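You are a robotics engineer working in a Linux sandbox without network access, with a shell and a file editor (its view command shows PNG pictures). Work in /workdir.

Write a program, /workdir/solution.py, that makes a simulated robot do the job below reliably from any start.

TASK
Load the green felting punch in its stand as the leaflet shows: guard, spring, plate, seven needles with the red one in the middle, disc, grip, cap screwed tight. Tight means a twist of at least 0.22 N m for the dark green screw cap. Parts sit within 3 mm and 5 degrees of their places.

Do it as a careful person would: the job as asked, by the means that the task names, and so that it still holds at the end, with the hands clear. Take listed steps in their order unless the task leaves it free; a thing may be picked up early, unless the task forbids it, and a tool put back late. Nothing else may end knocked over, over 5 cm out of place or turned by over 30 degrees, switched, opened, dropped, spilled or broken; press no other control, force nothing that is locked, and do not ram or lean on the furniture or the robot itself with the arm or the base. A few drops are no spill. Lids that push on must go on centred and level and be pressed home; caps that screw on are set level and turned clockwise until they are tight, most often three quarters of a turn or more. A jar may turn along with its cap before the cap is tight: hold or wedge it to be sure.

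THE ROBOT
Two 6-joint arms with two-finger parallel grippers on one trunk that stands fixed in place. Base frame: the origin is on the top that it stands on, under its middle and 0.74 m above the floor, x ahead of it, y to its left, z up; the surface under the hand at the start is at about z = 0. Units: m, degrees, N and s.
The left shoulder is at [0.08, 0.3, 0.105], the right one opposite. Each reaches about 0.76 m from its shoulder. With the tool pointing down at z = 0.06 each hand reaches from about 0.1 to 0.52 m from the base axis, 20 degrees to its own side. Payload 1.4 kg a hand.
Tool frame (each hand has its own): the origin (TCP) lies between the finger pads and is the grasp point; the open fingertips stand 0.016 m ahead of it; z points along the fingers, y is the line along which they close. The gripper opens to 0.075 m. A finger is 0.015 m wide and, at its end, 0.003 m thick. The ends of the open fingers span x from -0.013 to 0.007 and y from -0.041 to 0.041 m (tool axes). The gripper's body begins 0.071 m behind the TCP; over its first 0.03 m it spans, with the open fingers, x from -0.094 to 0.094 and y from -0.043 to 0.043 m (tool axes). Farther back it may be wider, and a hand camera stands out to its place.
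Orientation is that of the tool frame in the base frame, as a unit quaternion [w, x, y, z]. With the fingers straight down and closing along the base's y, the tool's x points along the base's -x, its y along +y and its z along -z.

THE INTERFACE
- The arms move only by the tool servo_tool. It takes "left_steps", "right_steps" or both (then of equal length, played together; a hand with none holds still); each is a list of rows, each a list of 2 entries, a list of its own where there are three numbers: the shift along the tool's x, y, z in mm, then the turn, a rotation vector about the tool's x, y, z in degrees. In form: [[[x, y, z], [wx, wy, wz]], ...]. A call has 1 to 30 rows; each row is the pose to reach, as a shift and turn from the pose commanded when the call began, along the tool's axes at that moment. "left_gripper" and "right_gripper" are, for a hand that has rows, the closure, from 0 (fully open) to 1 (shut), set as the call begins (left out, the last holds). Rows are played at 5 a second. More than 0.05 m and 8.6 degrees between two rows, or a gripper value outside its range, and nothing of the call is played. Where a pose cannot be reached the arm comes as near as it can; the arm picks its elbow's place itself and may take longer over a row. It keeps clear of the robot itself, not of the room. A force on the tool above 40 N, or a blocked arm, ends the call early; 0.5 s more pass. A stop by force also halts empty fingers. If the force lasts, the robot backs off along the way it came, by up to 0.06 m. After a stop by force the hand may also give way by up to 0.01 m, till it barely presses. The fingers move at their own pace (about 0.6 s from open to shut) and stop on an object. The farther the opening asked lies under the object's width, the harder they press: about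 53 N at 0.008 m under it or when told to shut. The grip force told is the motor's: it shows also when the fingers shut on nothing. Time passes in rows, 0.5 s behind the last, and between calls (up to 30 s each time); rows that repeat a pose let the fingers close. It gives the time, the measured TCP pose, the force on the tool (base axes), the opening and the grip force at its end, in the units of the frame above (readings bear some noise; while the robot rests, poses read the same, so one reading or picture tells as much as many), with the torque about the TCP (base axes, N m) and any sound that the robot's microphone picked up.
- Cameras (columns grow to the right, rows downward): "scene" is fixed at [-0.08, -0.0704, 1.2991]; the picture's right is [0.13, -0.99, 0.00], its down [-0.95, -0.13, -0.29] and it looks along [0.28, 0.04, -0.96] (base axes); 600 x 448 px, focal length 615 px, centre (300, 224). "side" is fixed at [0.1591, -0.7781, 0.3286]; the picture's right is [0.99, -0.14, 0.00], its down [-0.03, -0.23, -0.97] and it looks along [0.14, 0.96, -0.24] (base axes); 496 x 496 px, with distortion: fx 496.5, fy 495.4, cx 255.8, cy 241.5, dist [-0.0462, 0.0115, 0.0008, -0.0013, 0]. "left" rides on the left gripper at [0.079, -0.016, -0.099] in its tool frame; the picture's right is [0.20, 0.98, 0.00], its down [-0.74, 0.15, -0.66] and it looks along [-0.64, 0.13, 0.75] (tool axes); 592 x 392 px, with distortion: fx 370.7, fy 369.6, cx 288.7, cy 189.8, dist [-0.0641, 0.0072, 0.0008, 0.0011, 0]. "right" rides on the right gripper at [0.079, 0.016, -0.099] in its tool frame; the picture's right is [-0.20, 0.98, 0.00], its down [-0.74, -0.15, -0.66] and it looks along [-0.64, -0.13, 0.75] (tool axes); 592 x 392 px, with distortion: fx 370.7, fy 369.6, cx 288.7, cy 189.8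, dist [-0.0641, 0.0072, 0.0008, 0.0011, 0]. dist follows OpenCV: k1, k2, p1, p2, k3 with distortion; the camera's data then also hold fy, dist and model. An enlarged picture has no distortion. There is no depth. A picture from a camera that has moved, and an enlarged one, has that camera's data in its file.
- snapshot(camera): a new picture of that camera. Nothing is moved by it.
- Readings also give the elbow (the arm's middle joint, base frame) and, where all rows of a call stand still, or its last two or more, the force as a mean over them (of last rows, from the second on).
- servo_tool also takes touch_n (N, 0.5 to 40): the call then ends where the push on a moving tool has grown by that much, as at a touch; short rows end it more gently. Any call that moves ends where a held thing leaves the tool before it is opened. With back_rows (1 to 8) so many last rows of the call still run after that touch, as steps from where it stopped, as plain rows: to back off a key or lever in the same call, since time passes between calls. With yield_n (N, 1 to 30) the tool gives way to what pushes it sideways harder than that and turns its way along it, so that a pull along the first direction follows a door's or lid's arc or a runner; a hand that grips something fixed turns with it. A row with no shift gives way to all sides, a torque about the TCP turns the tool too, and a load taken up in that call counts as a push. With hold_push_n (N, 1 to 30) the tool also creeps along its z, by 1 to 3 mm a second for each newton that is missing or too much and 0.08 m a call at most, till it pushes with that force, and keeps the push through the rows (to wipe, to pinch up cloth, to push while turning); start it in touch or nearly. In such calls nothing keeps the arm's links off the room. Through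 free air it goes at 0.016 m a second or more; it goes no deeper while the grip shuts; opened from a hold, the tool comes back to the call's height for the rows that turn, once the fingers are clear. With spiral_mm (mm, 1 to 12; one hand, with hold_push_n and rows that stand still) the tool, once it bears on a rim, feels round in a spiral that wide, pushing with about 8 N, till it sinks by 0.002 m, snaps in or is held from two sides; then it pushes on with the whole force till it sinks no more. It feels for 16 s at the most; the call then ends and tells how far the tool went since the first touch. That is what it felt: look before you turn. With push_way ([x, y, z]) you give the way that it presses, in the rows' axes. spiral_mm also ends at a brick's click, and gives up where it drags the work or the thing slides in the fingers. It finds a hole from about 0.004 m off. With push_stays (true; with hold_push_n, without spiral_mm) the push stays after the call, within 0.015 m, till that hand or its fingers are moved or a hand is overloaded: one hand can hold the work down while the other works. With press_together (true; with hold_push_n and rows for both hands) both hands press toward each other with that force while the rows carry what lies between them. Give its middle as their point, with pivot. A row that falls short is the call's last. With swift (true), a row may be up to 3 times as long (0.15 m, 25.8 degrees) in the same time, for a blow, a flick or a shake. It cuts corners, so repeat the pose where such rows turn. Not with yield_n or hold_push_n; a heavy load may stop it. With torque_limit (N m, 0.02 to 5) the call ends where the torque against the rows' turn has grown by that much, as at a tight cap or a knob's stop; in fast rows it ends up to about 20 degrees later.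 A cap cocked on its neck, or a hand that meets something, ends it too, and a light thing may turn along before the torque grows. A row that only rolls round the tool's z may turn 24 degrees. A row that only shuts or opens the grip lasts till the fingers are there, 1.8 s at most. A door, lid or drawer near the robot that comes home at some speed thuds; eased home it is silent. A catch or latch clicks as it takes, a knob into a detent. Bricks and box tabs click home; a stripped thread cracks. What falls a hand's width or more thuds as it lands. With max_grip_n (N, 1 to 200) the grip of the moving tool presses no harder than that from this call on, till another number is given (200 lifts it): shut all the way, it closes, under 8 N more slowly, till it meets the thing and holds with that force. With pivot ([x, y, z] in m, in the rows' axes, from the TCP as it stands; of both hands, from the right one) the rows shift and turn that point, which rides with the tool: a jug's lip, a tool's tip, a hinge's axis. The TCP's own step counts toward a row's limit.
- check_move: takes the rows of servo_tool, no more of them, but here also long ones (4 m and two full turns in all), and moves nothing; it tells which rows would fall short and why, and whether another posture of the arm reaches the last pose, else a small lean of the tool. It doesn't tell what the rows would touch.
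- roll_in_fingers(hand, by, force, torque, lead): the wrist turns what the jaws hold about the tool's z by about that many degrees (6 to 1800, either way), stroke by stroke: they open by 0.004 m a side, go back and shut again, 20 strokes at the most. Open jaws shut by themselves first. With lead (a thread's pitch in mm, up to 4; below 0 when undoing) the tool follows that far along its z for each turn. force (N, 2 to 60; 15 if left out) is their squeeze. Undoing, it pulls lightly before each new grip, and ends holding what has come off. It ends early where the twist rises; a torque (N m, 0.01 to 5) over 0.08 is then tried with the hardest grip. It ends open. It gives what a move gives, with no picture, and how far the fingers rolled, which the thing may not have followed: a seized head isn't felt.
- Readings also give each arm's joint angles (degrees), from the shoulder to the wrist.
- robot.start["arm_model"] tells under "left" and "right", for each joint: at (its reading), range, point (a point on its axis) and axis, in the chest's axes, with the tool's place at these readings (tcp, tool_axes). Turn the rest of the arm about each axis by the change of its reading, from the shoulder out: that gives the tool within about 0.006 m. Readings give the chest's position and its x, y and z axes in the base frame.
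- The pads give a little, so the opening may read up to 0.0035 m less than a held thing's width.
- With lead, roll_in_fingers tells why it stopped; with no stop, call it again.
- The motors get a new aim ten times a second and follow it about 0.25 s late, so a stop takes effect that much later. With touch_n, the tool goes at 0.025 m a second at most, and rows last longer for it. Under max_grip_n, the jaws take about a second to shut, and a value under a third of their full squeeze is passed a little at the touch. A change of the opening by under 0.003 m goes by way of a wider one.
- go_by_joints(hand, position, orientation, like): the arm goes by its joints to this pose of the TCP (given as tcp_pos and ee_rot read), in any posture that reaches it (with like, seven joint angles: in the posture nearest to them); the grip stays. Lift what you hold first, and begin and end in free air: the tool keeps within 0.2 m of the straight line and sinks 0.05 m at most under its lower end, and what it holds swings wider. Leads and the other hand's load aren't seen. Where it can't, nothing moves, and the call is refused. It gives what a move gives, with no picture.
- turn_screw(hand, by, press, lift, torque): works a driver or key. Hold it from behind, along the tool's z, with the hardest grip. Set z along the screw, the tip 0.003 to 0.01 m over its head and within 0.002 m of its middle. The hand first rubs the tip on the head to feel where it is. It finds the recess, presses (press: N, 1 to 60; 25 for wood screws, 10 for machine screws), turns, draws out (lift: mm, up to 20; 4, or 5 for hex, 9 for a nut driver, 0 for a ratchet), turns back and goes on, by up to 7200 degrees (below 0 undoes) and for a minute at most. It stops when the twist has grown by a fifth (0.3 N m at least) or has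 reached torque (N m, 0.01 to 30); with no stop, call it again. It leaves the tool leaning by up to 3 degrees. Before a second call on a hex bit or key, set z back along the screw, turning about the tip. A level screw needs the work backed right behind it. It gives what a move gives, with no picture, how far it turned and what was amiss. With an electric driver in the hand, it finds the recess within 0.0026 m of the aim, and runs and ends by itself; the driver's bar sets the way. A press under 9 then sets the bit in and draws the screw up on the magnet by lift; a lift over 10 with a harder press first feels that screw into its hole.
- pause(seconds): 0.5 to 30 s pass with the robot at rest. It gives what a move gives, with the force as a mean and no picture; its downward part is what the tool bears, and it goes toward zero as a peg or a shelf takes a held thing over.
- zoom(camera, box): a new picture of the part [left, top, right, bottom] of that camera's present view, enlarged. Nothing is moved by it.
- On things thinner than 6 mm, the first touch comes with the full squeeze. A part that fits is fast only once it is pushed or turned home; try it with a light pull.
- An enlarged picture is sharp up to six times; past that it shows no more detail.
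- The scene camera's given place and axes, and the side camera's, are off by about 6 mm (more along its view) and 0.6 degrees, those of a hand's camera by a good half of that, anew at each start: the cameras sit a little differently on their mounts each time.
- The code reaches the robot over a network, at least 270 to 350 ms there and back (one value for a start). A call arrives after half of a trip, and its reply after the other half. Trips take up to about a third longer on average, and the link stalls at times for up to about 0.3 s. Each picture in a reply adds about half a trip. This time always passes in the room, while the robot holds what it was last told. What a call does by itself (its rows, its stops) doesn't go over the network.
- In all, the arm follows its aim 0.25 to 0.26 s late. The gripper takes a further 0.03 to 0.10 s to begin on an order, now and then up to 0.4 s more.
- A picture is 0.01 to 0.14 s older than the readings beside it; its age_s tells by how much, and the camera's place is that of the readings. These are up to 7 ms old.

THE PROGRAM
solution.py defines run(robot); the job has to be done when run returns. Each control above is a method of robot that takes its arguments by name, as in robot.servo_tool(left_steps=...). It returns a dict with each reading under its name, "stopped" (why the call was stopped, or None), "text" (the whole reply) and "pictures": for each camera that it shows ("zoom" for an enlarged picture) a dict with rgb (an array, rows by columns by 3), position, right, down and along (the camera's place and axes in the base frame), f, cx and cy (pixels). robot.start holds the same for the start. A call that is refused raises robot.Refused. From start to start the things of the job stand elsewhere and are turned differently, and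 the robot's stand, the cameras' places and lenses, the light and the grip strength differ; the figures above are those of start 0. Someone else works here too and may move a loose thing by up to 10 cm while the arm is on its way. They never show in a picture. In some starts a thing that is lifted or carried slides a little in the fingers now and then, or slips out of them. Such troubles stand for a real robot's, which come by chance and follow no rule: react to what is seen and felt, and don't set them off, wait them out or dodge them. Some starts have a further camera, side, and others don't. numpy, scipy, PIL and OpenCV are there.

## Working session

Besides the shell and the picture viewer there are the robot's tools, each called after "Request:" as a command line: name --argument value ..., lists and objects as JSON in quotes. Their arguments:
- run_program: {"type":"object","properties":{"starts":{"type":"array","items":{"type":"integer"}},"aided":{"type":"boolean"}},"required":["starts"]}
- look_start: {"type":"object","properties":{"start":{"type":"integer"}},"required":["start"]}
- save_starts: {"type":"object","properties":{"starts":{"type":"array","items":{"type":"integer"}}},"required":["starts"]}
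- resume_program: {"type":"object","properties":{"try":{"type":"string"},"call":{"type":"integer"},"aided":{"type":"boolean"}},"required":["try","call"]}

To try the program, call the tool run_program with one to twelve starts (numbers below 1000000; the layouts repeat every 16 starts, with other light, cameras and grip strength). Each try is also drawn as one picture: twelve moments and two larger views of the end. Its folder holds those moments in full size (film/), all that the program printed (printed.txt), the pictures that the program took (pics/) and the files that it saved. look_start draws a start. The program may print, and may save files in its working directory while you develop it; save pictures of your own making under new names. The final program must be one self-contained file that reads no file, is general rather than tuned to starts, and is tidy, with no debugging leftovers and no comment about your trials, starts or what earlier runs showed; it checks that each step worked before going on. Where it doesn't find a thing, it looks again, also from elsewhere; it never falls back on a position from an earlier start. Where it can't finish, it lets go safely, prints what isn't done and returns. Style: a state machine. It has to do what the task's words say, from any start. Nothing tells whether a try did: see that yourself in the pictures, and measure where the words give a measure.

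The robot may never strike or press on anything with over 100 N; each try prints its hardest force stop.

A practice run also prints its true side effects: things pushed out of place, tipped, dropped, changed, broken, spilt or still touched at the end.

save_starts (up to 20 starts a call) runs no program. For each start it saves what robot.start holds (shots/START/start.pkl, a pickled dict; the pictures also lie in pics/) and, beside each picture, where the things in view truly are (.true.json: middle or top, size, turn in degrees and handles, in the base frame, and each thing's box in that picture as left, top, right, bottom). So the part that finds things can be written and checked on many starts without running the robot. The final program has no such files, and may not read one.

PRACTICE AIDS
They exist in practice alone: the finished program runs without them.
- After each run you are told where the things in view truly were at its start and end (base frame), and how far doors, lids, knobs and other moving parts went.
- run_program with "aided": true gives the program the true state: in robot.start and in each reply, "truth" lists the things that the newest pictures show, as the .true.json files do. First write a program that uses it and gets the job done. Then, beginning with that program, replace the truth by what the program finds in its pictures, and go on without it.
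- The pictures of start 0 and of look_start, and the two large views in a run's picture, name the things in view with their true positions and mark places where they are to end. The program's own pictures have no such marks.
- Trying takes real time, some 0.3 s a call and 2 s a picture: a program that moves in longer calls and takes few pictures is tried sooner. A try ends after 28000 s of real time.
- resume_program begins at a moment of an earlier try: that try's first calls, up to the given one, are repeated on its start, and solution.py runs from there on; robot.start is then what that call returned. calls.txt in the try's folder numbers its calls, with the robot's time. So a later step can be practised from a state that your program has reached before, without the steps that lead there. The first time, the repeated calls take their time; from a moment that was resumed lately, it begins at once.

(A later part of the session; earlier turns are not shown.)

```bash
cd /workdir && cat src/vis.py
```

```text
class View:
    """One undistorted picture and the pose of its camera (columns: right, down, along)."""

    def __init__(self, picture):
        self.T = camera_pose(picture)
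        self.f = float(picture["f"])
        self.centre = np.array([picture["cx"], picture["cy"]]) - 0.5
        self.rgb = np.asarray(picture["rgb"], np.uint8)
        self.size = np.array(self.rgb.shape[1::-1])
        self.smooth = cv2.GaussianBlur(self.rgb.astype(np.float32), (0, 0), 0.7)

    @property
    def eye(self):
        return self.T[:3, 3]

    def project(self, points):
        p = (np.asarray(points, float) - self.eye) @ self.T[:3, :3]
        return self.centre + self.f * p[..., :2] / np.maximum(p[..., 2:], 1.0)

    def rays(self, pixels):
        xy = (np.asarray(pixels, float) - self.centre) / self.f
        return unit(np.concatenate([xy, np.ones_like(xy[..., :1])], -1) @ self.T[:3, :3].T)

    def on_level(self, pixels, height):
        rays = self.rays(pixels)
        return self.eye + rays * ((height - self.eye[2]) / rays[..., 2:])

    def pixels_per_mm(self, point):
        return self.f / max((point - self.eye) @ self.T[:3, 2], 1.0)

    def shows(self, pixels, border=2):
        return ((pixels >= border) & (pixels <= self.size - 1 - border)).all(-1)

    def sample(self, pixels, image=None):
        image = self.smooth if image is None else image
        pixels = np.asarray(pixels, np.float32)
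        grid = pixels.reshape(len(pixels), -1, 2)
        values = cv2.remap(image, grid, None, cv2.INTER_LINEAR, borderMode=cv2.BORDER_REPLICATE)
        return values.reshape(pixels.shape[:-1] + image.shape[2:])


def edge_field(image, blur):
    """Edge direction at each pixel as a doubled-angle vector, near unit length on clear edges."""
    gx = cv2.Sobel(image, cv2.CV_32F, 1, 0, scale=0.125)
    gy = cv2.Sobel(image, cv2.CV_32F, 0, 1, scale=0.125)
    xx, yy, xy = (gx * gx).mean(2), (gy * gy).mean(2), (gx * gy).mean(2)
    floor = max(4 * float(np.percentile(xx + yy, 35)), 0.6)
    return cv2.GaussianBlur(np.dstack([xx - yy, 2 * xy]) / (xx + yy + floor)[..., None], (0, 0), blur)


def circle(radius, height, count=72, centre=(0.0, 0.0)):
    a = np.arange(count) * 2 * np.pi / count
    points = np.c_[centre[0] + radius * np.cos(a), centre[1] + radius * np.sin(a), np.full(count, height)]
    return points, np.c_[-np.sin(a), np.cos(a), np.zeros(count)]


def line(a, b, count):
    a, b = np.asarray(a, float), np.asarray(b, float)
    return a + np.outer((np.arange(count) + 0.5) / count, b - a), np.tile(unit(b - a), (count, 1))


def join(curves):
    return np.vstack([c[0] for c in curves]), np.vstack([c[1] for c in curves])


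def flagged(sharp, rounded):
    """An outline: points, tangents and which of them lie on sharp edges and not on silhouettes."""
    points, tangents = join([*sharp, *rounded])
    return points, tangents, np.arange(len(points)) < sum(len(curve[0]) for curve in sharp)


class Turned:
    """A solid of revolution: its section, its sharp edges and the walls that give a silhouette."""

    CELL = 0.1

    def __init__(self, section, edges, walls):
        section = np.array(section, float)
        self.radius, self.low, self.high = section[:, 0].max(), section[:, 1].min(), section[:, 1].max()
        cells = np.round((section - [0, self.low]) / self.CELL).astype(np.int32) + [0, 1]
        self.solid = np.zeros((cells[:, 1].max() + 2, cells[:, 0].max() + 2), np.uint8)
        cv2.fillPoly(self.solid, [cells], 1)
        self.edges = join(edges)
        self.walls = join([line(*wall) for wall in walls])

    def contains(self, points):
        r = np.minimum(np.hypot(points[..., 0], points[..., 1]) / self.CELL + 0.5, self.solid.shape[1] - 1)
        z = np.clip((points[..., 2] - self.low) / self.CELL + 1.5, 0, self.solid.shape[0] - 1)
        return self.solid[z.astype(int), r.astype(int)] > 0

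    def silhouettes(self, eye):
        (r, z), (dr, dz) = self.walls[0].T, self.walls[1].T
        cosine = (r + dr * (eye[2] - z) / dz) / max(np.hypot(eye[0], eye[1]), 1e-6)
        real = np.abs(cosine) < 1
        for side in (1, -1):
            a = np.arctan2(eye[1], eye[0]) + side * np.arccos(np.clip(cosine, -1, 1))
            points = np.c_[r * np.cos(a), r * np.sin(a), z][real]
            normals = np.c_[dz * np.cos(a), dz * np.sin(a), -dr][real]
            yield points, unit(np.cross(normals, eye - points))

    def outline(self, eye):
        return flagged([self.edges], self.silhouettes(eye))


class Domed(Turned):
    """A solid of revolution whose top edge is rounded with the given radius."""

    def __init__(self, radius, height, rounding, edges, walls):
        a = np.linspace(0, np.pi / 2, 12)
        arc = np.c_[radius - rounding + rounding * np.cos(a), height - rounding + rounding * np.sin(a)]
        super().__init__([(0, 0), (radius, 0), *arc, (0, height)], edges, walls)
        self.rounding = rounding
        self.core = circle(radius - rounding, height - rounding, 96)[0]

    def silhouettes(self, eye):
        yield from super().silhouettes(eye)
        outward, toward = unit(self.core * [1, 1, 0]), eye - self.core
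        a, b = (toward * outward).sum(1), toward[:, 2]
        slope = np.arctan2(b, a) - np.arccos(np.minimum(self.rounding / np.hypot(a, b), 1))
        normals = outward * np.cos(slope)[:, None] + UP * np.sin(slope)[:, None]
        rim, real = self.core + self.rounding * normals, (slope > 0) & (slope < np.pi / 2)
        yield rim[real], unit(np.cross(normals, eye - rim))[real]


class Wire:
    """A round wire along a curve; it shows as two edges, and some marks, and hides next to nothing."""

    def __init__(self, points, tangents, radii, marks=()):
        self.points, self.tangents, self.marks = points, tangents, marks
        self.radii = np.broadcast_to(radii, len(points))
        self.low, self.high = (points[:, 2] - self.radii).min(), (points[:, 2] + self.radii).max()
        self.radius = (np.hypot(*points[:, :2].T) + self.radii).max()

    def contains(self, points):
        return np.zeros(points.shape[:-1], bool)

    def outline(self, eye):
        aside = unit(np.cross(self.tangents, eye - self.points)) * self.radii[:, None]
        facing = [unit(points[:, :2]) @ unit(eye[:2]) > 0.6 for points, _ in self.marks]
        return flagged([], [(self.points + aside, self.tangents), (self.points - aside, self.tangents),
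                            *((points[near], tangents[near]) for (points, tangents), near in zip(self.marks, facing))])


class Box:
    """An upright box round the origin, by its half sides and the heights of its foot and top."""

    def __init__(self, half, low, high):
        self.half, self.low, self.high = np.array(half), low, high
        corners = self.half * [(1, 1), (-1, 1), (-1, -1), (1, -1)]
        ends = [((*corners[i - 1], high), (*corners[i], high)) for i in range(4)]
        ends += [((*corner, low), (*corner, high)) for corner in corners]
        self.edges = join([line(a, b, int(np.linalg.norm(np.subtract(a, b)) / 4) + 1) for a, b in ends])

    def contains(self, points):
        return (np.abs(points[..., :2]) < self.half).all(-1) & (points[..., 2] > self.low) & (points[..., 2] < self.high)

    def outline(self, eye):
        return flagged([self.edges], [])


class Jaws:
    """The two fingers at an opening, in the tool's frame."""

    low, high = 0.0, 16.0
    OUTER = join([line((5.55, 2.84, 15.89), (5.74, 7.56, -11.15), 20), line((4.89, 0.6, 16.71), (4.89, 1.4, 16.71), 3),
                  line((5.74, 7.56, -11.15), (6.01, 15.39, -30.49), 12)])
    INNER = join([line((4.81, 0.07, 16.22), (-5.77, 0.07, 16.12), 8),
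                  line((-5.77, 0.07, 16.12), (-21.74, 0.21, -1.52), 14)])

    def __init__(self, opening):
        self.half = opening / 2

    def contains(self, points):
        x, y, z = points[..., 0], np.abs(points[..., 1]) - self.half, points[..., 2]
        thickness = np.interp(z, [-70, -30, -11, 16], [18, 15, 7.4, 2.8])
        return (y > 0.3) & (y < thickness) & (x < 5.5) & (x > np.maximum(0.88 * z - 20, -90)) & (z < 16.3) & (z > -95)

    def outline(self, eye):
        curves = []
        for side in (1, -1):
            shown = [self.OUTER, self.INNER] if self.half - side * eye[1] > 8 else [self.OUTER]
            curves += [((points + [0, self.half, 0]) * [1, side, 1], along * [1, side, 1]) for points, along in shown]
        return flagged([], curves)


class Group:
    """Several shapes, each with its pose, as one."""

    def __init__(self, members):
        self.members = [(shape, T, inv(T)) for shape, T in members]
        self.low = min(T[2, 3] + shape.low for shape, T in members)
        self.high = max(T[2, 3] + shape.high for shape, T in members)

    def contains(self, points):
        return np.any([shape.contains(apply(back, points)) for shape, _, back in self.members], 0)

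    def outline(self, eye):
        outlines = [(T, *shape.outline(apply(back, eye))) for shape, T, back in self.members]
        points, tangents = join([(apply(T, points), tangents @ T[:3, :3].T) for T, points, tangents, _ in outlines])
        return points, tangents, np.concatenate([sharp for *_, sharp in outlines])


SIGHT = np.r_[np.arange(1.0, 6.0, 0.5), np.arange(6.0, 30.0, 1.0), np.arange(30.0, 110.0, 2.0)]


def visible_outline(view, shape, T, others=()):
    """The points and tangents of a shape's outline (own frame) that a view shows."""
    eye = apply(inv(T), view.eye)
    points, tangents, sharp = shape.outline(eye)
    sight = points[:, None] + unit(eye - points)[:, None] * SIGHT[:, None]
    hidden = shape.contains(sight) & (sharp[:, None] | (SIGHT >= 6))
    for other, place in others:
        hidden |= other.contains(apply(inv(place) @ T, sight))
    seen = ~hidden.any(1) & view.shows(view.project(apply(T, points)))
    return points[seen], tangents[seen]


def in_picture(view, T, points, tangents):
    """Pixels and unit normals of outline points."""
    pixels = view.project(apply(T, points))
    along = view.project(apply(T, points + 0.05 * tangents)) - pixels
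    return pixels, unit(along[:, ::-1] * [1, -1] + 1e-12)


def moved(T, step, about):
    """A pose shifted by step[:3] and turned by step[3:] about a point."""
    R = rot(step[3:])
    return pose(R @ T[:3, :3], R @ (T[:3, 3] - about) + about + step[:3])


def nearest_edges(view, pixels, normals, reach):
    """Offset along each normal to the likeliest edge, and how clear that edge is (0 to 1)."""
    offsets = np.arange(-np.ceil(2 * reach) - 2, np.ceil(2 * reach) + 2.1, 0.5)
    across = normals[:, None, ::-1] * [1, -1]
    grid = pixels[:, None] + normals[:, None] * offsets[:, None]
    strip = [view.sample(grid + across * k) for k in (-2.0, 0.0, 2.0)]
    profile = sum(strip) / 3
    slope = np.sqrt(((profile[:, 2:] - profile[:, :-2]) ** 2).mean(2))
    sideways = np.sqrt(((strip[2] - strip[0])[:, 2:-2] ** 2).mean(2)) / 4
    before, peak, after = slope[:, :-2], slope[:, 1:-1], slope[:, 2:]
    place = offsets[2:-2] + np.clip(0.25 * (before - after) / (before - 2 * peak + after - 1e-6), -0.25, 0.25)
    clear = peak**2 / (peak**2 + 6 * sideways**2 + 1.5) * ((peak >= before) & (peak > after))
    best = np.argmax(clear * peak**0.4 * np.exp(-0.5 * (place / reach) ** 2), 1)
    rows = np.arange(len(pixels))
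    return place[rows, best], clear[rows, best]


def fit(views, shape, T, others=(), shift=20.0, tilt=10.0, spin=0.01, reaches=(1.3, 0.7, 0.35, 0.15), prior=None):
    """Lay a shape's outline on the edges in the views.

    shift (mm), tilt and spin (degrees) say how far the pose may stray from the prior,
    and reaches (mm) how far edges are sought in each round.
    Returns the pose and, for each view, the share of the outline that lies on an edge.
    """
    prior = T if prior is None else prior
    middle = [0, 0, (shape.low + shape.high) / 2]
    stiffness = 1 / np.r_[np.broadcast_to(shift, 3), np.radians([tilt, tilt, spin])] ** 2
    support = [0.0] * len(views)
    for reach in reaches:
        outlines = [visible_outline(view, shape, T, others) for view in views]
        for _ in range(3):
            about, frame = apply(T, middle), np.eye(6)
            frame[3:, 3:] = T[:3, :3]
            stray = np.r_[about - apply(prior, middle), rotvec(T[:3, :3] @ prior[:3, :3].T)]
            H = frame @ np.diag(stiffness) @ frame.T
            g = -H @ stray
            for k, (view, (points, tangents)) in enumerate(zip(views, outlines)):
                if len(points) < 12:
                    support[k] = 0.0
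                    continue
                pixels, normals = in_picture(view, T, points, tangents)
                width = max(reach * view.pixels_per_mm(about), 0.6 + reach)
                offsets, clear = nearest_edges(view, pixels, normals, width)
                J = edge_jacobian(view, apply(T, points), normals, about)
                weights = clear / (1 + (offsets / (0.9 * width)) ** 2) ** 2
                H += J.T @ (J * weights[:, None])
                g += J.T @ (weights * offsets)
                support[k] = float(np.mean(clear * (np.abs(offsets) < 1.0)))
            T = moved(T, np.linalg.solve(H, g), about)
    return T, support


def edge_jacobian(view, points, normals, about):
    p = (points - view.eye) @ view.T[:3, :3]
    slope = np.c_[normals, -(normals * p[:, :2]).sum(1) / p[:, 2]] * (view.f / p[:, 2:]) @ view.T[:3, :3].T
    return np.c_[slope, np.cross(points - about, slope)]


def doubled(normals):
    return np.c_[normals[:, 0] ** 2 - normals[:, 1] ** 2, 2 * normals[:, 0] * normals[:, 1]].astype(np.float32)


def slide(field, pixels, normals, span):
    """Match of an outline with an edge field for every shift of up to span pixels."""
    padded = cv2.copyMakeBorder(field, span, span, span, span, cv2.BORDER_CONSTANT, value=0)
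    cells = np.clip(np.round(pixels).astype(int), 0, np.array(field.shape[1::-1]) - 1)
    low, high = cells.min(0), cells.max(0)
    template = np.zeros((*(high - low + 1)[::-1], 2), np.float32)
    np.add.at(template, (cells[:, 1] - low[1], cells[:, 0] - low[0]), doubled(normals))
    window = padded[low[1]:high[1] + 2 * span + 1, low[0]:high[0] + 2 * span + 1]
    return cv2.matchTemplate(window, template, cv2.TM_CCORR) / len(pixels)


def search(view, shape, T, others=(), span=20.0, depths=(-8, -4, 0, 4, 8), tilts=(0,), spins=(0,), keep=3):
    """The likeliest poses near T, by sliding the outline over the picture (span and depths in mm)."""
    about = apply(T, [0, 0, shape.high])
    shrink = min(1.0, 2.0 / view.pixels_per_mm(about))
    field = edge_field(cv2.resize(view.smooth, None, fx=shrink, fy=shrink, interpolation=cv2.INTER_AREA), 0.7)
    cells = int(span * view.pixels_per_mm(about) * shrink) + 1
    ray = unit(about - view.eye)
    level = unit(np.cross(ray, T[:3, 2]) + 1e-9)
    found = []
    for nod, roll, spin in itertools.product(tilts, tilts, spins):
        turned = moved(T, np.r_[0, 0, 0, np.radians(level * nod + ray * roll + T[:3, 2] * spin)], about)
        points, tangents = visible_outline(view, shape, turned, others)
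        if len(points) < 12:
            continue
        for depth in depths:
            trial = moved(turned, np.r_[ray * depth, 0, 0, 0], about)
            pixels, normals = in_picture(view, trial, points, tangents)
            _, score, _, at = cv2.minMaxLoc(slide(field, (pixels + 0.5) * shrink - 0.5, normals, cells))
            new_ray = view.rays(view.project(about) + (np.array(at) - cells) / shrink)
            found.append((score, moved(trial, np.r_[0, 0, 0, np.cross(ray, new_ray)], view.eye)))
    return [trial for _, trial in sorted(found, key=lambda item: -item[0])[:keep]]


def find(view, shape, T, others=(), tilt=10.0, spin=0.01, **where):
    """Search for a shape near T and fit it. Returns its pose and support."""
    fits = [fit([view], shape, trial, others, tilt=tilt, spin=spin, prior=pose(T[:3, :3], trial[:3, 3]))
            for trial in search(view, shape, T, others, **where)]
    best, support = max(fits, key=lambda item: item[1][0], default=(T, [0.0]))
    return best, support[0]


def best_match(views, shape, trials, others=()):
    """The trial pose whose outline lies best on the edges in the views."""
    scores = np.zeros(len(trials))
    for view in views:
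        field = edge_field(view.smooth, 1.2)
        points, tangents = visible_outline(view, shape, trials[len(trials) // 2], others)
        for k, trial in enumerate(trials if len(points) else ()):
            pixels, normals = in_picture(view, trial, points, tangents)
            scores[k] += (view.sample(pixels, field) * doubled(normals)).sum() / len(points)
    return trials[np.argmax(scores)]


def find_in_pair(views, shape, T, others=(), tilt=10.0, spin=0.01, **where):
    """Find a shape near T in the first view, then along that line of sight in the second, and fit it to both."""
    fits = [(T, [0.0, 0.0])]
    for trial in search(views[0], shape, T, others, depths=(0,), **where):
        trial = fit(views[:1], shape, trial, others, tilt=tilt, spin=spin)[0]
        ray = unit(apply(trial, [0, 0, shape.high / 2]) - views[0].eye)
        trial = best_match(views[1:], shape, [shifted(trial, ray * d) for d in np.arange(-7, 7.1, 0.25)], others)
        fits.append(fit(views, shape, trial, others, tilt=tilt, spin=spin, reaches=(0.7, 0.35, 0.15)))
    return max(fits, key=lambda item: sum(item[1]))


def warmth(rgb):
    """Near 0.6 on red or yellow paint, near 0 on steel."""
    return (rgb[..., 0] - rgb[..., 2]) / (rgb[..., 0] + rgb[..., 2] + 20)
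```

```bash
cd /workdir && cat src/shapes.py src/scene.py
```

```text
def hexagon(across_flats, height):
    corners = circle(across_flats / np.sqrt(3), height, 6)[0]
    return [line(corners[i - 1], corners[i], 10) for i in range(6)]


def coil(turns):
    heights = np.interp(turns, [0, 1, 5, 6], [0.6, 1.8, 22.2, 23.4])
    return np.c_[15.7 * np.cos(2 * np.pi * turns), 15.7 * np.sin(2 * np.pi * turns), heights]


HOLES = np.vstack([[0, 0, 20.0], circle(9.0, 20.0, 6)[0]])
TURNS = np.linspace(0, 6, 200)

BARREL = Turned(
    [(15, 48), (23, 48), (23, 60), (20.5, 60), (20.5, 89), (19.4, 92), (18.3, 92), (17.5, 91), (17.5, 51), (15, 51)],
    [circle(19.4, 92), circle(18.3, 92), circle(17.5, 91), *(circle(20.3, z, 48) for z in (89, 86, 83)),
     *hexagon(46, 60)],
    [((20.5, 60), (20.5, 80), 14)])
GUARD = Turned(
    [(13.2, 0), (14, 0), (15, 1.4), (15, 32), (17, 32), (17, 35), (13.2, 35)],
    [circle(17, 35), circle(13.2, 35), circle(17, 32), circle(13.2, 32), circle(15, 1.4)],
    [((15, 2), (15, 32), 22)])
SPRING = Wire(coil(TURNS), unit(coil(TURNS + 0.001) - coil(TURNS - 0.001)), 0.55)
PLATE = Turned(
    [(0, 0), (15.6, 0), (17.1, 1.5), (17.1, 12), (19.6, 12), (19.6, 25), (17.5, 25), (16.8, 24), (16.8, 20), (0, 20)],
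    [circle(19.6, 25), circle(17.5, 25), circle(19.6, 12), circle(17.1, 1.5), *(circle(2.6, 20, 16, h) for h in HOLES)],
    [((19.6, 12), (19.6, 25), 10), ((17.1, 2), (17.1, 12), 8)])
DISC = Turned(
    [(0, 0), (15.4, 0), (16.4, 1), (16.4, 13), (15.4, 14), (0, 14)],
    [circle(15.4, 14), circle(16.4, 13), circle(16.4, 1)],
    [((16.4, 1), (16.4, 13), 10)])
GRIP = Turned(
    [(20.9, 1), (21.9, 0), (24.4, 0), (25.2, 1), (25.2, 19), (24.4, 20), (21.9, 20), (20.9, 19)],
    [circle(24.4, 20), circle(21.9, 20), circle(20.9, 19), circle(25.2, 1), circle(20.9, 1)],
    [((25.2, 1), (25.2, 19), 12)])
RIBS = [line(*apply(upright([0, 0, 0], turn + aside), [(radius, 0, 3), (radius, 0, 35.5)]), 5)
        for turn in np.arange(16) * 22.5 for radius, aside in ((24.5, -2.25), (25.2, 0), (24.5, 2.25))]
CAP = Domed(24.5, 43.7, 6.7, [circle(24.3, 0, 120), *RIBS], [((24.5, 2), (24.5, 36), 12)])
STAND = Box((35.4, 43.8), 48, 56)
RACK = Box((14.1, 108.1), 6, 46)
SLOTS = np.array([(0.0, y, 8.0) for y in range(-90, 91, 30)])
PAINT = 59.0


def needle_radius(height):
    return np.interp(height, [36.6, 44.7, PAINT - 0.1, PAINT], [0.55, 0.9, 0.9, 1.02])


NEEDLE = Wire(*line((0, 0, 0), (0, 0, 79), 40), needle_radius(np.linspace(1, 78, 40)))


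def trace_needle(view, T, heights, span, swing):
    """The plane through the camera that holds the needle seen near T, and how clearly it shows.

    Its stretch between the heights is sought span mm aside at the upper end, turned by up to swing degrees.
    """
    step = 0.1
    axis = apply(T, np.outer(heights, UP))
    side = unit(np.cross(T[:3, 2], axis[-1] - view.eye))
    slopes = np.outer(np.tan(np.radians(np.arange(-swing, swing + 0.1, 0.2))), heights[-1] - heights)
    half = int((span + slopes.max() + 2) / step)
    pixels = view.project(axis[:, None] + side * step * np.arange(-half, half + 1)[:, None])
    strip = view.sample(pixels)
    slope = np.sqrt((np.gradient(strip, step, axis=1) ** 2).mean(2)) * view.shows(pixels)
    edge = slope / (slope + 25)
    ridge = np.array([np.sqrt(np.roll(row, k) * np.roll(row, -k))
                      for row, k in zip(edge, np.round(needle_radius(heights) / step).astype(int))])
    trials = slopes[:, None] + np.arange(-span, span + step / 2, step)[:, None]
    cells = np.arange(len(heights)), half + np.round(trials / step).astype(int)
    painted = np.clip(warmth(strip), 0, 0.6) * (heights > PAINT)[:, None]
    best = np.unravel_index((ridge + painted)[cells].sum(2).argmax(), trials.shape[:2])
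    ends = (axis + side * trials[best][:, None])[[0, -1]] - view.eye
    return unit(np.cross(*ends)), float(ridge[cells][best].mean())


def needle_colours(view, T, heights):
    """The colours along the side of a needle that faces the camera."""
    near = unit(apply(inv(T), view.eye) * [1, 1, 0])
    return view.sample(view.project(apply(T, np.outer(heights, UP) + near)))


def find_needle(views, T, low, high, span=5.0, swing=12.0):
    """The pose of a needle near T whose stretch from low to high is in sight, and its support in each view."""
    planes, support = zip(*(trace_needle(view, T, np.arange(low, high), span, swing) for view in views))
    planes, ends = np.array(planes), apply(T, [[0, 0, 0], [0, 0, high]])
    for end in ends:
        aside = [plane @ (view.eye - end) for plane, view in zip(planes, views)]
        end += T[:3, :2] @ np.linalg.lstsq(planes @ T[:3, :2], aside, rcond=0.1)[0]
    T = pose(rot(np.cross(T[:3, 2], unit(ends[1] - ends[0]))) @ T[:3, :3], ends[0])
    heights = np.arange(PAINT - 22, high + 2, 0.25)
    paint = np.mean([np.clip(warmth(needle_colours(view, T, heights)), 0, 0.6) for view in views], 0)
    rise = np.correlate(paint, np.r_[-np.ones(12), 0, np.ones(12)] / 12, "valid")
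    if rise.max() < 0.2:
        return T, [0.0] * len(views)
    return T @ upright(UP * (heights[12 + rise.argmax()] - PAINT)), list(support)


def survey_table(rig):
    T = {t['name']: t for t in rig.robot.start.get('truth', [])}
    for x, y in itertools.product((60, 330), (-220, 30, 280)):
        rig.zoom('scene', camera_pose(rig.lenses['scene']), [x, y, 0], 165); T.update({t['name']: t for t in DEV['last']['truth']})
    return {n: upright(np.array(T[m]['centre']) * [1000, 1000, 0], T[m]['yaw'] + 90 * (n in ('barrel', 'rack', 'leaflet'))) @ upright([-97 * (n == 'leaflet'), 0, 0]) for n, m in NAMES.items() if m in T}
```

```bash
cd /workdir && cat src/arm.py
```

```text
class Arm:
    """One arm: its readings, the command that its motors hold, and what is known of its errors."""

    PLAY = np.array([0.13, 0.02, 0.02, 0.02, 0.10, 0.12])
    LAG = np.array([[0.33, 0.95, 1.05, 0.8, 0.6, 0.56], [0.33, 0.72, 0.65, 0.7, 0.6, 0.56]])
    KICK = np.array([[0.45, 1.3, 1.1, 1.1, 0.7, 0.7], [0.45, 1.0, 0.8, 1.0, 0.7, 0.7]])
    ERROR_SPREAD = np.array([2.5, 2.5, 2.5, 2.5, 2.5, 4.0, 18.0, 18.0, 6.0, 0.3])

    def __init__(self, side, start):
        self.side = side
        self.kin = Kinematics(start["arm_model"][side], np.round(start["chest position"], 3))
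        self.q = np.array(start[f"{side}_joint angles"])[Kinematics.JOINTS]
        self.slack = np.zeros(6)
        self.read(start)
        self.command = self.q.copy()
        self.lag, self.kick = self.LAG.copy(), self.KICK.copy()
        self.errors = np.zeros(len(self.ERROR_SPREAD))
        self.sightings = []
        self.told_mount = inv(self.kin.forward(self.q)) @ camera_pose(start["pictures"][side])
        self.mount = self.told_mount
        self.load = np.zeros((0, 4))
        outward = np.sign(self.kin.base[1])
        self.rest = self.kin.inverse(pose(hand_axes(outward * 35, 30), [270, outward * 445, 250]))

    def read(self, reply):
        """Take in what the motors tell; the links follow them with some play."""
        w, x, y, z = reply[f"{self.side}_ee_rot"]
        axes = Rotation.from_quat([x, y, z, w]).as_matrix()
        q = self.kin.inverse(pose(axes, np.array(reply[f"{self.side}_tcp_pos"]) * 1000))
        self.q, self.slack = q, np.clip(self.slack - (q - self.q), -self.PLAY, self.PLAY)
        self.opening = reply[f"{self.side}_gripper_width"] * 1000
        self.force = np.array(reply[f"{self.side}_wrist_force"])
        self.moment = np.array(reply[f"{self.side}_moment"])

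    def offsets(self, q, errors=None):
        """True minus told joint angles: fixed offsets, and a shoulder that sags as it leans out."""
        errors = self.errors if errors is None else errors
        return errors[:6] + np.array([0, errors[9] * q[1] / 30, 0, 0, 0, 0])

    def tool(self, q=None, errors=None):
        """The true tool pose for told joint angles."""
        q = self.q + self.slack if q is None else q
        errors = self.errors if errors is None else errors
        return shifted(self.kin.forward(q + self.offsets(q, errors)), errors[6:9])

    def solve(self, T):
        """The told joint angles for a true tool pose."""
        q = self.kin.inverse(shifted(T, -self.errors[6:9]))
        return q - self.offsets(q - self.offsets(q))

    def jacobian(self, point):
        """Motion of a point (mm) and turn of the tool (degrees) per degree of each joint."""
        J = self.kin.jacobian(self.q + self.offsets(self.q), point - self.errors[6:9])
        return np.vstack([np.radians(J[:3]), J[3:]])

    def strain(self, q):
        """How much each joint's friction grows with the load on it."""
        return np.array([1, max(1 + 0.018 * q[1], 0.35), 1, 1, 1, 1])

    def rows(self, commands):
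        steps = [inv(self.kin.forward(self.command)) @ self.kin.forward(q) for q in commands]
        return [[T[:3, 3].tolist(), np.degrees(rotvec(T[:3, :3])).tolist()] for T in steps]

    def learn(self, seen, known, height, doubt=0.0, spin=1e3):
        """Refine the arm's errors: the hand's camera has seen a thing whose pose is known within doubt mm."""
        tool = self.tool()
        seen, known = seen @ upright(UP * height), known @ upright(UP * height)
        ray = unit(seen[:3, 3] - (tool @ self.mount)[:3, 3])
        spread = 0.2 * np.eye(3) + 0.8 * np.outer(ray, ray) + doubt**2 * np.diag([1, 1, 0])
        weights = np.linalg.inv(np.linalg.cholesky(spread)), 1 / np.radians([0.8, 0.8, spin])
        self.sightings.append((self.q + self.slack, inv(tool) @ seen, known, *weights))
        self.errors = least_squares(self.misfit, self.errors, x_scale=self.ERROR_SPREAD, max_nfev=8).x

    def misfit(self, errors):
        terms = [errors / self.ERROR_SPREAD]
        for q, in_hand, known, shift_weight, turn_weight in self.sightings:
            T = self.tool(q, errors) @ in_hand
            miss = np.r_[shift_weight @ (T - known)[:3, 3], turn_weight * rotvec(T[:3, :3] @ known[:3, :3].T)]
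            terms.append(miss / (1 + miss**2 / 9) ** 0.25)
        return np.concatenate(terms)

    def hand(self, T, opening=None):
        """Balls (x, y, z, radius) that fill the hand and its load."""
        fingers = FINGER + [0, (self.opening if opening is None else opening) / 2, 0, 0]
        balls = np.vstack([PALM, fingers, fingers * [1, -1, 1, 1], self.load])
        return np.c_[apply(T, balls[:, :3]), balls[:, 3]]

    def limbs(self, q):
        """Balls that fill the arm from its foot to its wrist."""
        links = self.kin.links(q + self.offsets(q))
        return np.array([[*apply(links[k], self.kin.points[k] + at) + self.errors[6:9], radius]
                         for k, at, radius in LIMBS])


FINGER = np.array([(3, 1.5, 14, 2.5), (-4, 1.5, 14, 2.5), (2, 2.5, 4, 4), (-7, 2.5, 4, 4), (-17, 2.5, -2, 4),
                   (1, 4, -10, 5), (-12, 4, -12, 5), (-26, 4, -14, 5), (-2, 8, -30, 8), (-20, 8, -30, 8),
                   (-38, 7, -32, 8), (-5, 10, -55, 11), (-30, 10, -55, 11), (-55, 9, -55, 11)])
PALM = np.array([(85, 0, -105, 30), (45, 0, -113, 17), (10, 0, -117, 13), (-44, 0, -120, 32), (-44, 0, -165, 32),
                 *((x, y, -82, 18) for x in (-10, -44, -78) for y in (-28, 0, 28)), (-82, 0, -105, 18)])
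LIMBS = [(0, (0, 0, -35), 48), (0, (15, 0, 10), 48), *((1, (0, 0, z), 40) for z in (0, 50, 100, 150, 200)),
         (2, (0, 0, 0), 55), *((2, (x, 0, 60), 38) for x in (20, 70, 120, 170)), (3, (0, 0, 0), 48),
         (4, (0, 0, 60), 42)]
UPPER_LIMBS = 8


class Block:
    """An obstacle: an upright prism whose plan is a rectangle (half sides) grown by a radius."""

    def __init__(self, T, half, radius, height):
        self.back, self.half, self.radius, self.height = inv(T), np.array(half), radius, height

    def clearance(self, balls):
        p = apply(self.back, balls[:, :3])
        outside = np.abs(p[:, :2]) - self.half
        beside = np.linalg.norm(np.maximum(outside, 0), axis=1) + np.minimum(outside.max(1), 0) - self.radius
        above = p[:, 2] - self.height
        distance = np.hypot(np.maximum(beside, 0), np.maximum(above, 0)) + np.minimum(np.maximum(beside, above), 0)
        return (distance - balls[:, 3]).min()


def gap(balls, others):
    return (cdist(balls[:, :3], others[:, :3]) - balls[:, 3:] - others[:, 3]).min()


class Trouble(Exception):
    """A step did not go as planned."""


class Rig:
    """Moves the arms against their joints' friction, round obstacles, and takes pictures."""

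    SUBSETS = [list(c) for n in range(1, 7) for c in itertools.combinations(range(6), n)]
    SCATTER = 0.08
    KICK_GAIN = 0.35

    def __init__(self, robot):
        self.robot = robot
        self.lenses = robot.start["pictures"]
        self.arms = [Arm(side, robot.start) for side in ("left", "right")]

    def other(self, arm):
        return self.arms[arm is self.arms[0]]

    def play(self, arm, commands, **options):
        """Play joint commands, one a row. Returns why the call was stopped, if it was."""
        rows = []
        for before, q in zip([arm.command, *commands], commands):
            distance, angle = apart(arm.kin.forward(before), arm.kin.forward(q))
            rows += list(np.linspace(before, q, int(max(distance / 45, angle / 8)) + 2)[1:])
        for first in range(0, len(rows), 30):
            part = rows[first:first + 30]
            reply = self.robot.servo_tool(**{f"{arm.side}_steps": arm.rows(part)}, **options)
            arm.command = part[-1]
            for each in self.arms:
                each.read(reply)
            if reply["stopped"] or "out of reach" in reply["text"]:
                note("STOP", [l for l in reply["text"].split("\n") if not l.startswith(("left_", "right_", "chest", "time", "left j", "right j"))])  #dev
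                self.take_hold(arm)
                return reply["stopped"] or "out of reach"
        return None

    def take_hold(self, arm):
        """Set the command to the reading: rows count from it, and it is lost after a stop and drifts with use."""
        told = arm.kin.forward(arm.q)
        x, y, z, w = Rotation.from_matrix(told[:3, :3]).as_quat()
        arm.command = arm.q
        with contextlib.suppress(self.robot.Refused):
            arm.read(self.robot.go_by_joints(hand=arm.side, position=(told[:3, 3] / 1000).tolist(),
                                             orientation=[w, x, y, z]))

    def follow(self, arm, path, wait=1, free=True, **options):
        """Lead the joints along a path, each commanded as far ahead as friction holds it back."""
        before, path = arm.q, np.array(path)
        way, mark, commands = np.zeros(6), arm.q + arm.slack, []
        for q in path:
            turned = np.abs(q - mark) > 0.03
            way, mark = np.where(turned, np.sign(q - mark), way), np.where(turned, q, mark)
            lead = np.where(way > 0, arm.lag[1], arm.lag[0]) * arm.strain(q) + arm.PLAY
            commands.append(q + np.where(way == 0, -arm.slack, way * lead))
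        stopped = self.play(arm, commands + commands[-1:] * wait, **options)
        record("follow", side=arm.side, before=before, path=path, way=way, command=arm.command, q=arm.q, slack=arm.slack, free=free, stopped=stopped, wait=wait)  #dev
        if stopped and free:
            raise Trouble(f"the {arm.side} arm was stopped: {stopped}")
        cell = (way > 0).astype(int), np.arange(6)
        behind = np.clip(way * (arm.command - arm.q) / arm.strain(arm.q), 0.4 * arm.LAG[cell], 1.7 * arm.LAG[cell])
        arm.lag[cell] += 0.25 * (behind - arm.lag[cell]) * (way * (arm.q - before) > 0.6) * free
        return stopped

    def line(self, arm, goal, pace=12.0, **options):
        """Move the tool straight to a pose, by pace mm a row at most."""
        start = arm.tool()
        distance, angle = apart(start, goal)
        count = int(max(distance / pace, angle / 5)) + 1
        step = np.r_[(goal - start)[:3, 3], rotvec(goal[:3, :3] @ start[:3, :3].T)]
        shares = np.r_[0.3, np.arange(1, count), count - 0.3, count] / count if count > 1 else [1.0]
        path = [arm.solve(moved(start, step * share, start[:3, 3])) for share in shares]
        if min(arm.kin.margin(q) for q in path) < 1:
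            raise Trouble(f"a pose is beyond the {arm.side} arm's reach")
        return self.follow(arm, path, **options)

    def nudge(self, arm, step):
        """Turn joints by small angles; a steady push would stick and then jump, so the least get a short kick."""
        before, way = arm.q, np.sign(step)
        cell = (way > 0).astype(int), np.arange(6)
        travel = way * (step + arm.slack + way * arm.PLAY)
        kicked = (way != 0) & (travel < 0.7)
        push = before + way * (travel + arm.lag[cell] * arm.strain(before))
        kick = before + way * (travel / self.KICK_GAIN + arm.kick[cell] * arm.strain(before))
        if stopped := self.play(arm, [np.where(kicked, kick, push), np.where(kicked, before, push)]):
            raise Trouble(f"the {arm.side} arm was stopped: {stopped}")
        gone = way * (arm.q - before)
        record("pulse", side=arm.side, amp=kick - before, kicked=kicked, travel=travel, gone=gone, d=arm.q - before)  #dev
        change = np.where(gone < 0.03, 0.25, np.clip(0.3 * (travel - gone) / self.KICK_GAIN, -0.3, 0.3))
        arm.kick[cell] = np.clip(arm.kick[cell] + change * kicked, 0.3 * arm.KICK[cell], 1.8 * arm.KICK[cell])

    def trim(self, arm, goal, point, within=0.4, tries=7):
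        """Close in on a pose with as few joints as will do, as each that moves adds its own scatter."""
        weights = np.array([1, 1, 0.2, 0.35, 0.35, 0.05])
        for _ in range(tries):
            now = arm.tool()
            turn = np.degrees(rotvec(goal[:3, :3] @ now[:3, :3].T))
            miss = np.r_[apply(goal, point) - apply(now, point), turn] * weights
            if np.linalg.norm(miss[:2]) < within and np.linalg.norm(miss[2:]) < max(within / 2, 0.45):
                break
            J, options = arm.jacobian(apply(now, point)) * weights[:, None], []
            for joints in self.SUBSETS:
                A = J[:, joints]
                angles = np.linalg.solve(A.T @ A + 0.002 * np.diag((A**2).sum(0)), A.T @ miss)
                scatter = np.hypot(self.SCATTER, 0.15 * np.minimum(np.abs(angles), 1))
                options.append((((A @ angles - miss) ** 2).sum() + ((A * scatter) ** 2).sum(), angles @ np.eye(6)[joints]))
            step = min(options, key=lambda option: option[0])[1]
            note("   trim", miss / weights, step)  #dev
            self.nudge(arm, step)

    def room(self, arm, q, blocks, opening=None, other=None):
        """Free space round an arm in a posture, less the wider berth that the robot gives itself."""
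        hand, limbs = arm.hand(arm.tool(q), opening), arm.limbs(q)
        moving = np.vstack([hand, limbs[3:]])
        other = self.bulk(self.other(arm)) if other is None else other
        return min(gap(hand, limbs[:UPPER_LIMBS]) - 8, gap(moving, other) - 15, 10 * (arm.kin.margin(q) - 2.5),
                   *(block.clearance(moving) for block in blocks))

    def bulk(self, arm, q=None):
        q = arm.q if q is None else q
        return np.vstack([arm.hand(arm.tool(q)), arm.limbs(q)])

    def legs(self, arm, stations):
        """Rows that ease from posture to posture."""
        path = []
        for a, b in zip(stations, stations[1:]):
            poses = [arm.kin.forward(q) for q in np.linspace(a, b, 5)]
            distance, angle = np.sum([apart(A, B) for A, B in zip(poses, poses[1:])], 0)
            count = int(max(distance / 36, angle / 6.5)) + 1
            path += [a + (b - a) * share for share in np.r_[np.arange(count) + 0.5, count] / count if distance > 0.5]
        return path

    def allowed(self, arm, path):
        """Whether the robot finds every posture of a path in reach and clear of itself."""
        picked = path[::-(len(path) // 30 + 1)][::-1]
        try:
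            return "short" not in self.robot.check_move(**{f"{arm.side}_steps": arm.rows(picked)})["text"]
        except self.robot.Refused:
            return False

    def route(self, arm, goal, blocks):
        """A clear path to a posture: straight in joint space, or with the shoulder drawn back on the way."""
        start, other = arm.q + arm.slack, self.bulk(self.other(arm))
        ends = [(arm.tool(q)[:3, 3], self.room(arm, q, blocks, other=other)) for q in (start, goal)]

        def clear(q):
            point = arm.tool(q)[:3, 3]
            wanted = min(15, *(room - 2 + 0.1 * np.linalg.norm(point - end) for end, room in ends))
            return self.room(arm, q, blocks, other=other) >= wanted

        def detours(q):
            tucked = np.r_[q[0], arm.rest[1:]]
            lifted = [q - [0, lift, 0, 0, 0, 0] for lift in (8, 18, 30)]
            over = arm.solve(raised(arm.tool(q), 70))
            return [[], [over], *([p] for p in lifted), [tucked], [over, tucked], [lifted[1], tucked]]

        plans = [[start, *out, *back[::-1], goal] for out in detours(start) for back in detours(goal)]
        for plan in sorted(plans, key=lambda plan: np.abs(np.diff(plan, axis=0)).max(1).sum() + 3 * len(plan)):
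            path = self.legs(arm, plan)
            between = [(a + b) / 2 for a, b in zip(path, path[1:])]
            if all(map(clear, path + between)) and (not path or self.allowed(arm, path)):
                return path
        return None

    def travel(self, arm, goal, blocks):
        """Go to a posture; the other arm makes way if it has to."""
        path, other = self.route(arm, goal, blocks), self.other(arm)
        if path is None and (aside := self.route(other, other.rest, blocks)):
            self.follow(other, aside)
            path = self.route(arm, goal, blocks)
        if path is None:
            raise Trouble(f"the {arm.side} arm has no clear way")
        if path:
            self.follow(arm, path, wait=2)
            self.take_hold(arm)

    def grip(self, arm, opening, force=200.0):
        """Set the jaws to an opening (mm), squeezing no harder than a force."""
        closure = float(np.clip(1 - opening / 75, 0, 1))
        self.play(arm, [arm.q] * 2, **{f"{arm.side}_gripper": closure}, max_grip_n=force)

    def zoom(self, camera, T, point, radius):
        """An enlarged picture that shows a ball round a point, for a camera that stands at T."""
        lens = self.lenses[camera]
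        size = np.array(lens["rgb"].shape[1::-1])
        p = apply(inv(T), point)
        half = size / 2 * np.clip(2 * lens["f"] * radius / p[2] / size.min(), 1 / 6, 1)
        middle = np.clip([lens["cx"], lens["cy"]] + lens["f"] * p[:2] / p[2], half, size - half)
        box = [int(round(edge)) for edge in (*(middle - half), *(middle + half))]
        return View(self.robot.zoom(camera=camera, box=box)["pictures"]["zoom"])

    def look(self, arm, point, radius):
        """A hand camera's view of a point, placed where the camera truly is."""
        view = self.zoom(arm.side, arm.tool() @ arm.mount, point, radius)
        view.T = arm.tool() @ arm.mount
        return view

    def vantage(self, arm, targets, cost, blocks, other, berth=18.0, extent=30.0):
        """The posture of least cost(bearing, elevation, distance) whose camera has a free view of some points."""
        options, target = [], np.mean(targets, 0)
        for toward, elevation, swerve, lean in itertools.product(
                range(-150, 151, 10), range(20, 75, 8), (-25, -12, 0, 12, 25), range(0, 61, 8)):
            ray = np.r_[np.cos(np.radians([toward, toward - 90])) * np.cos(np.radians(elevation)),
                        -np.sin(np.radians(elevation))]
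            axes = hand_axes(toward + swerve, lean)
            x, y, z = ray @ axes @ arm.mount[:3, :3]
            if abs(x) < 0.5 * z and abs(y) < 0.3 * z:
                options += [(cost(toward, elevation, distance) + 0.5 * abs(x), ray, axes, distance)
                            for distance in (150, 180, 215, 250, 290, 340)]
        for _, ray, axes, distance in sorted(options, key=lambda option: option[0]):
            q = arm.solve(pose(axes, target - ray * distance - axes @ arm.mount[:3, 3]))
            if (arm.kin.margin(q) > 5 and all(self.sees(arm, q, point, extent, other) for point in targets)
                    and self.room(arm, q, blocks, other=other) > berth):
                return q
        raise Trouble(f"the {arm.side} camera has no place to look from")

    def sees(self, arm, q, target, extent, other):
        """Whether a target is well within a hand camera's picture, hidden neither by its fingers nor by the other arm."""
        T = arm.tool(q)
        x, y, z = apply(inv(T @ arm.mount), target)
        sight = np.linspace([*(T @ arm.mount)[:3, 3], 0], [*target, extent], 24)[5:]
        far = other[np.linalg.norm(other[:, :3] - target, axis=1) > 70]
        return abs(x) < 0.6 * z and abs(y) < 0.35 * z and gap(sight, np.vstack([arm.hand(T)[3:], far])) > 0
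```

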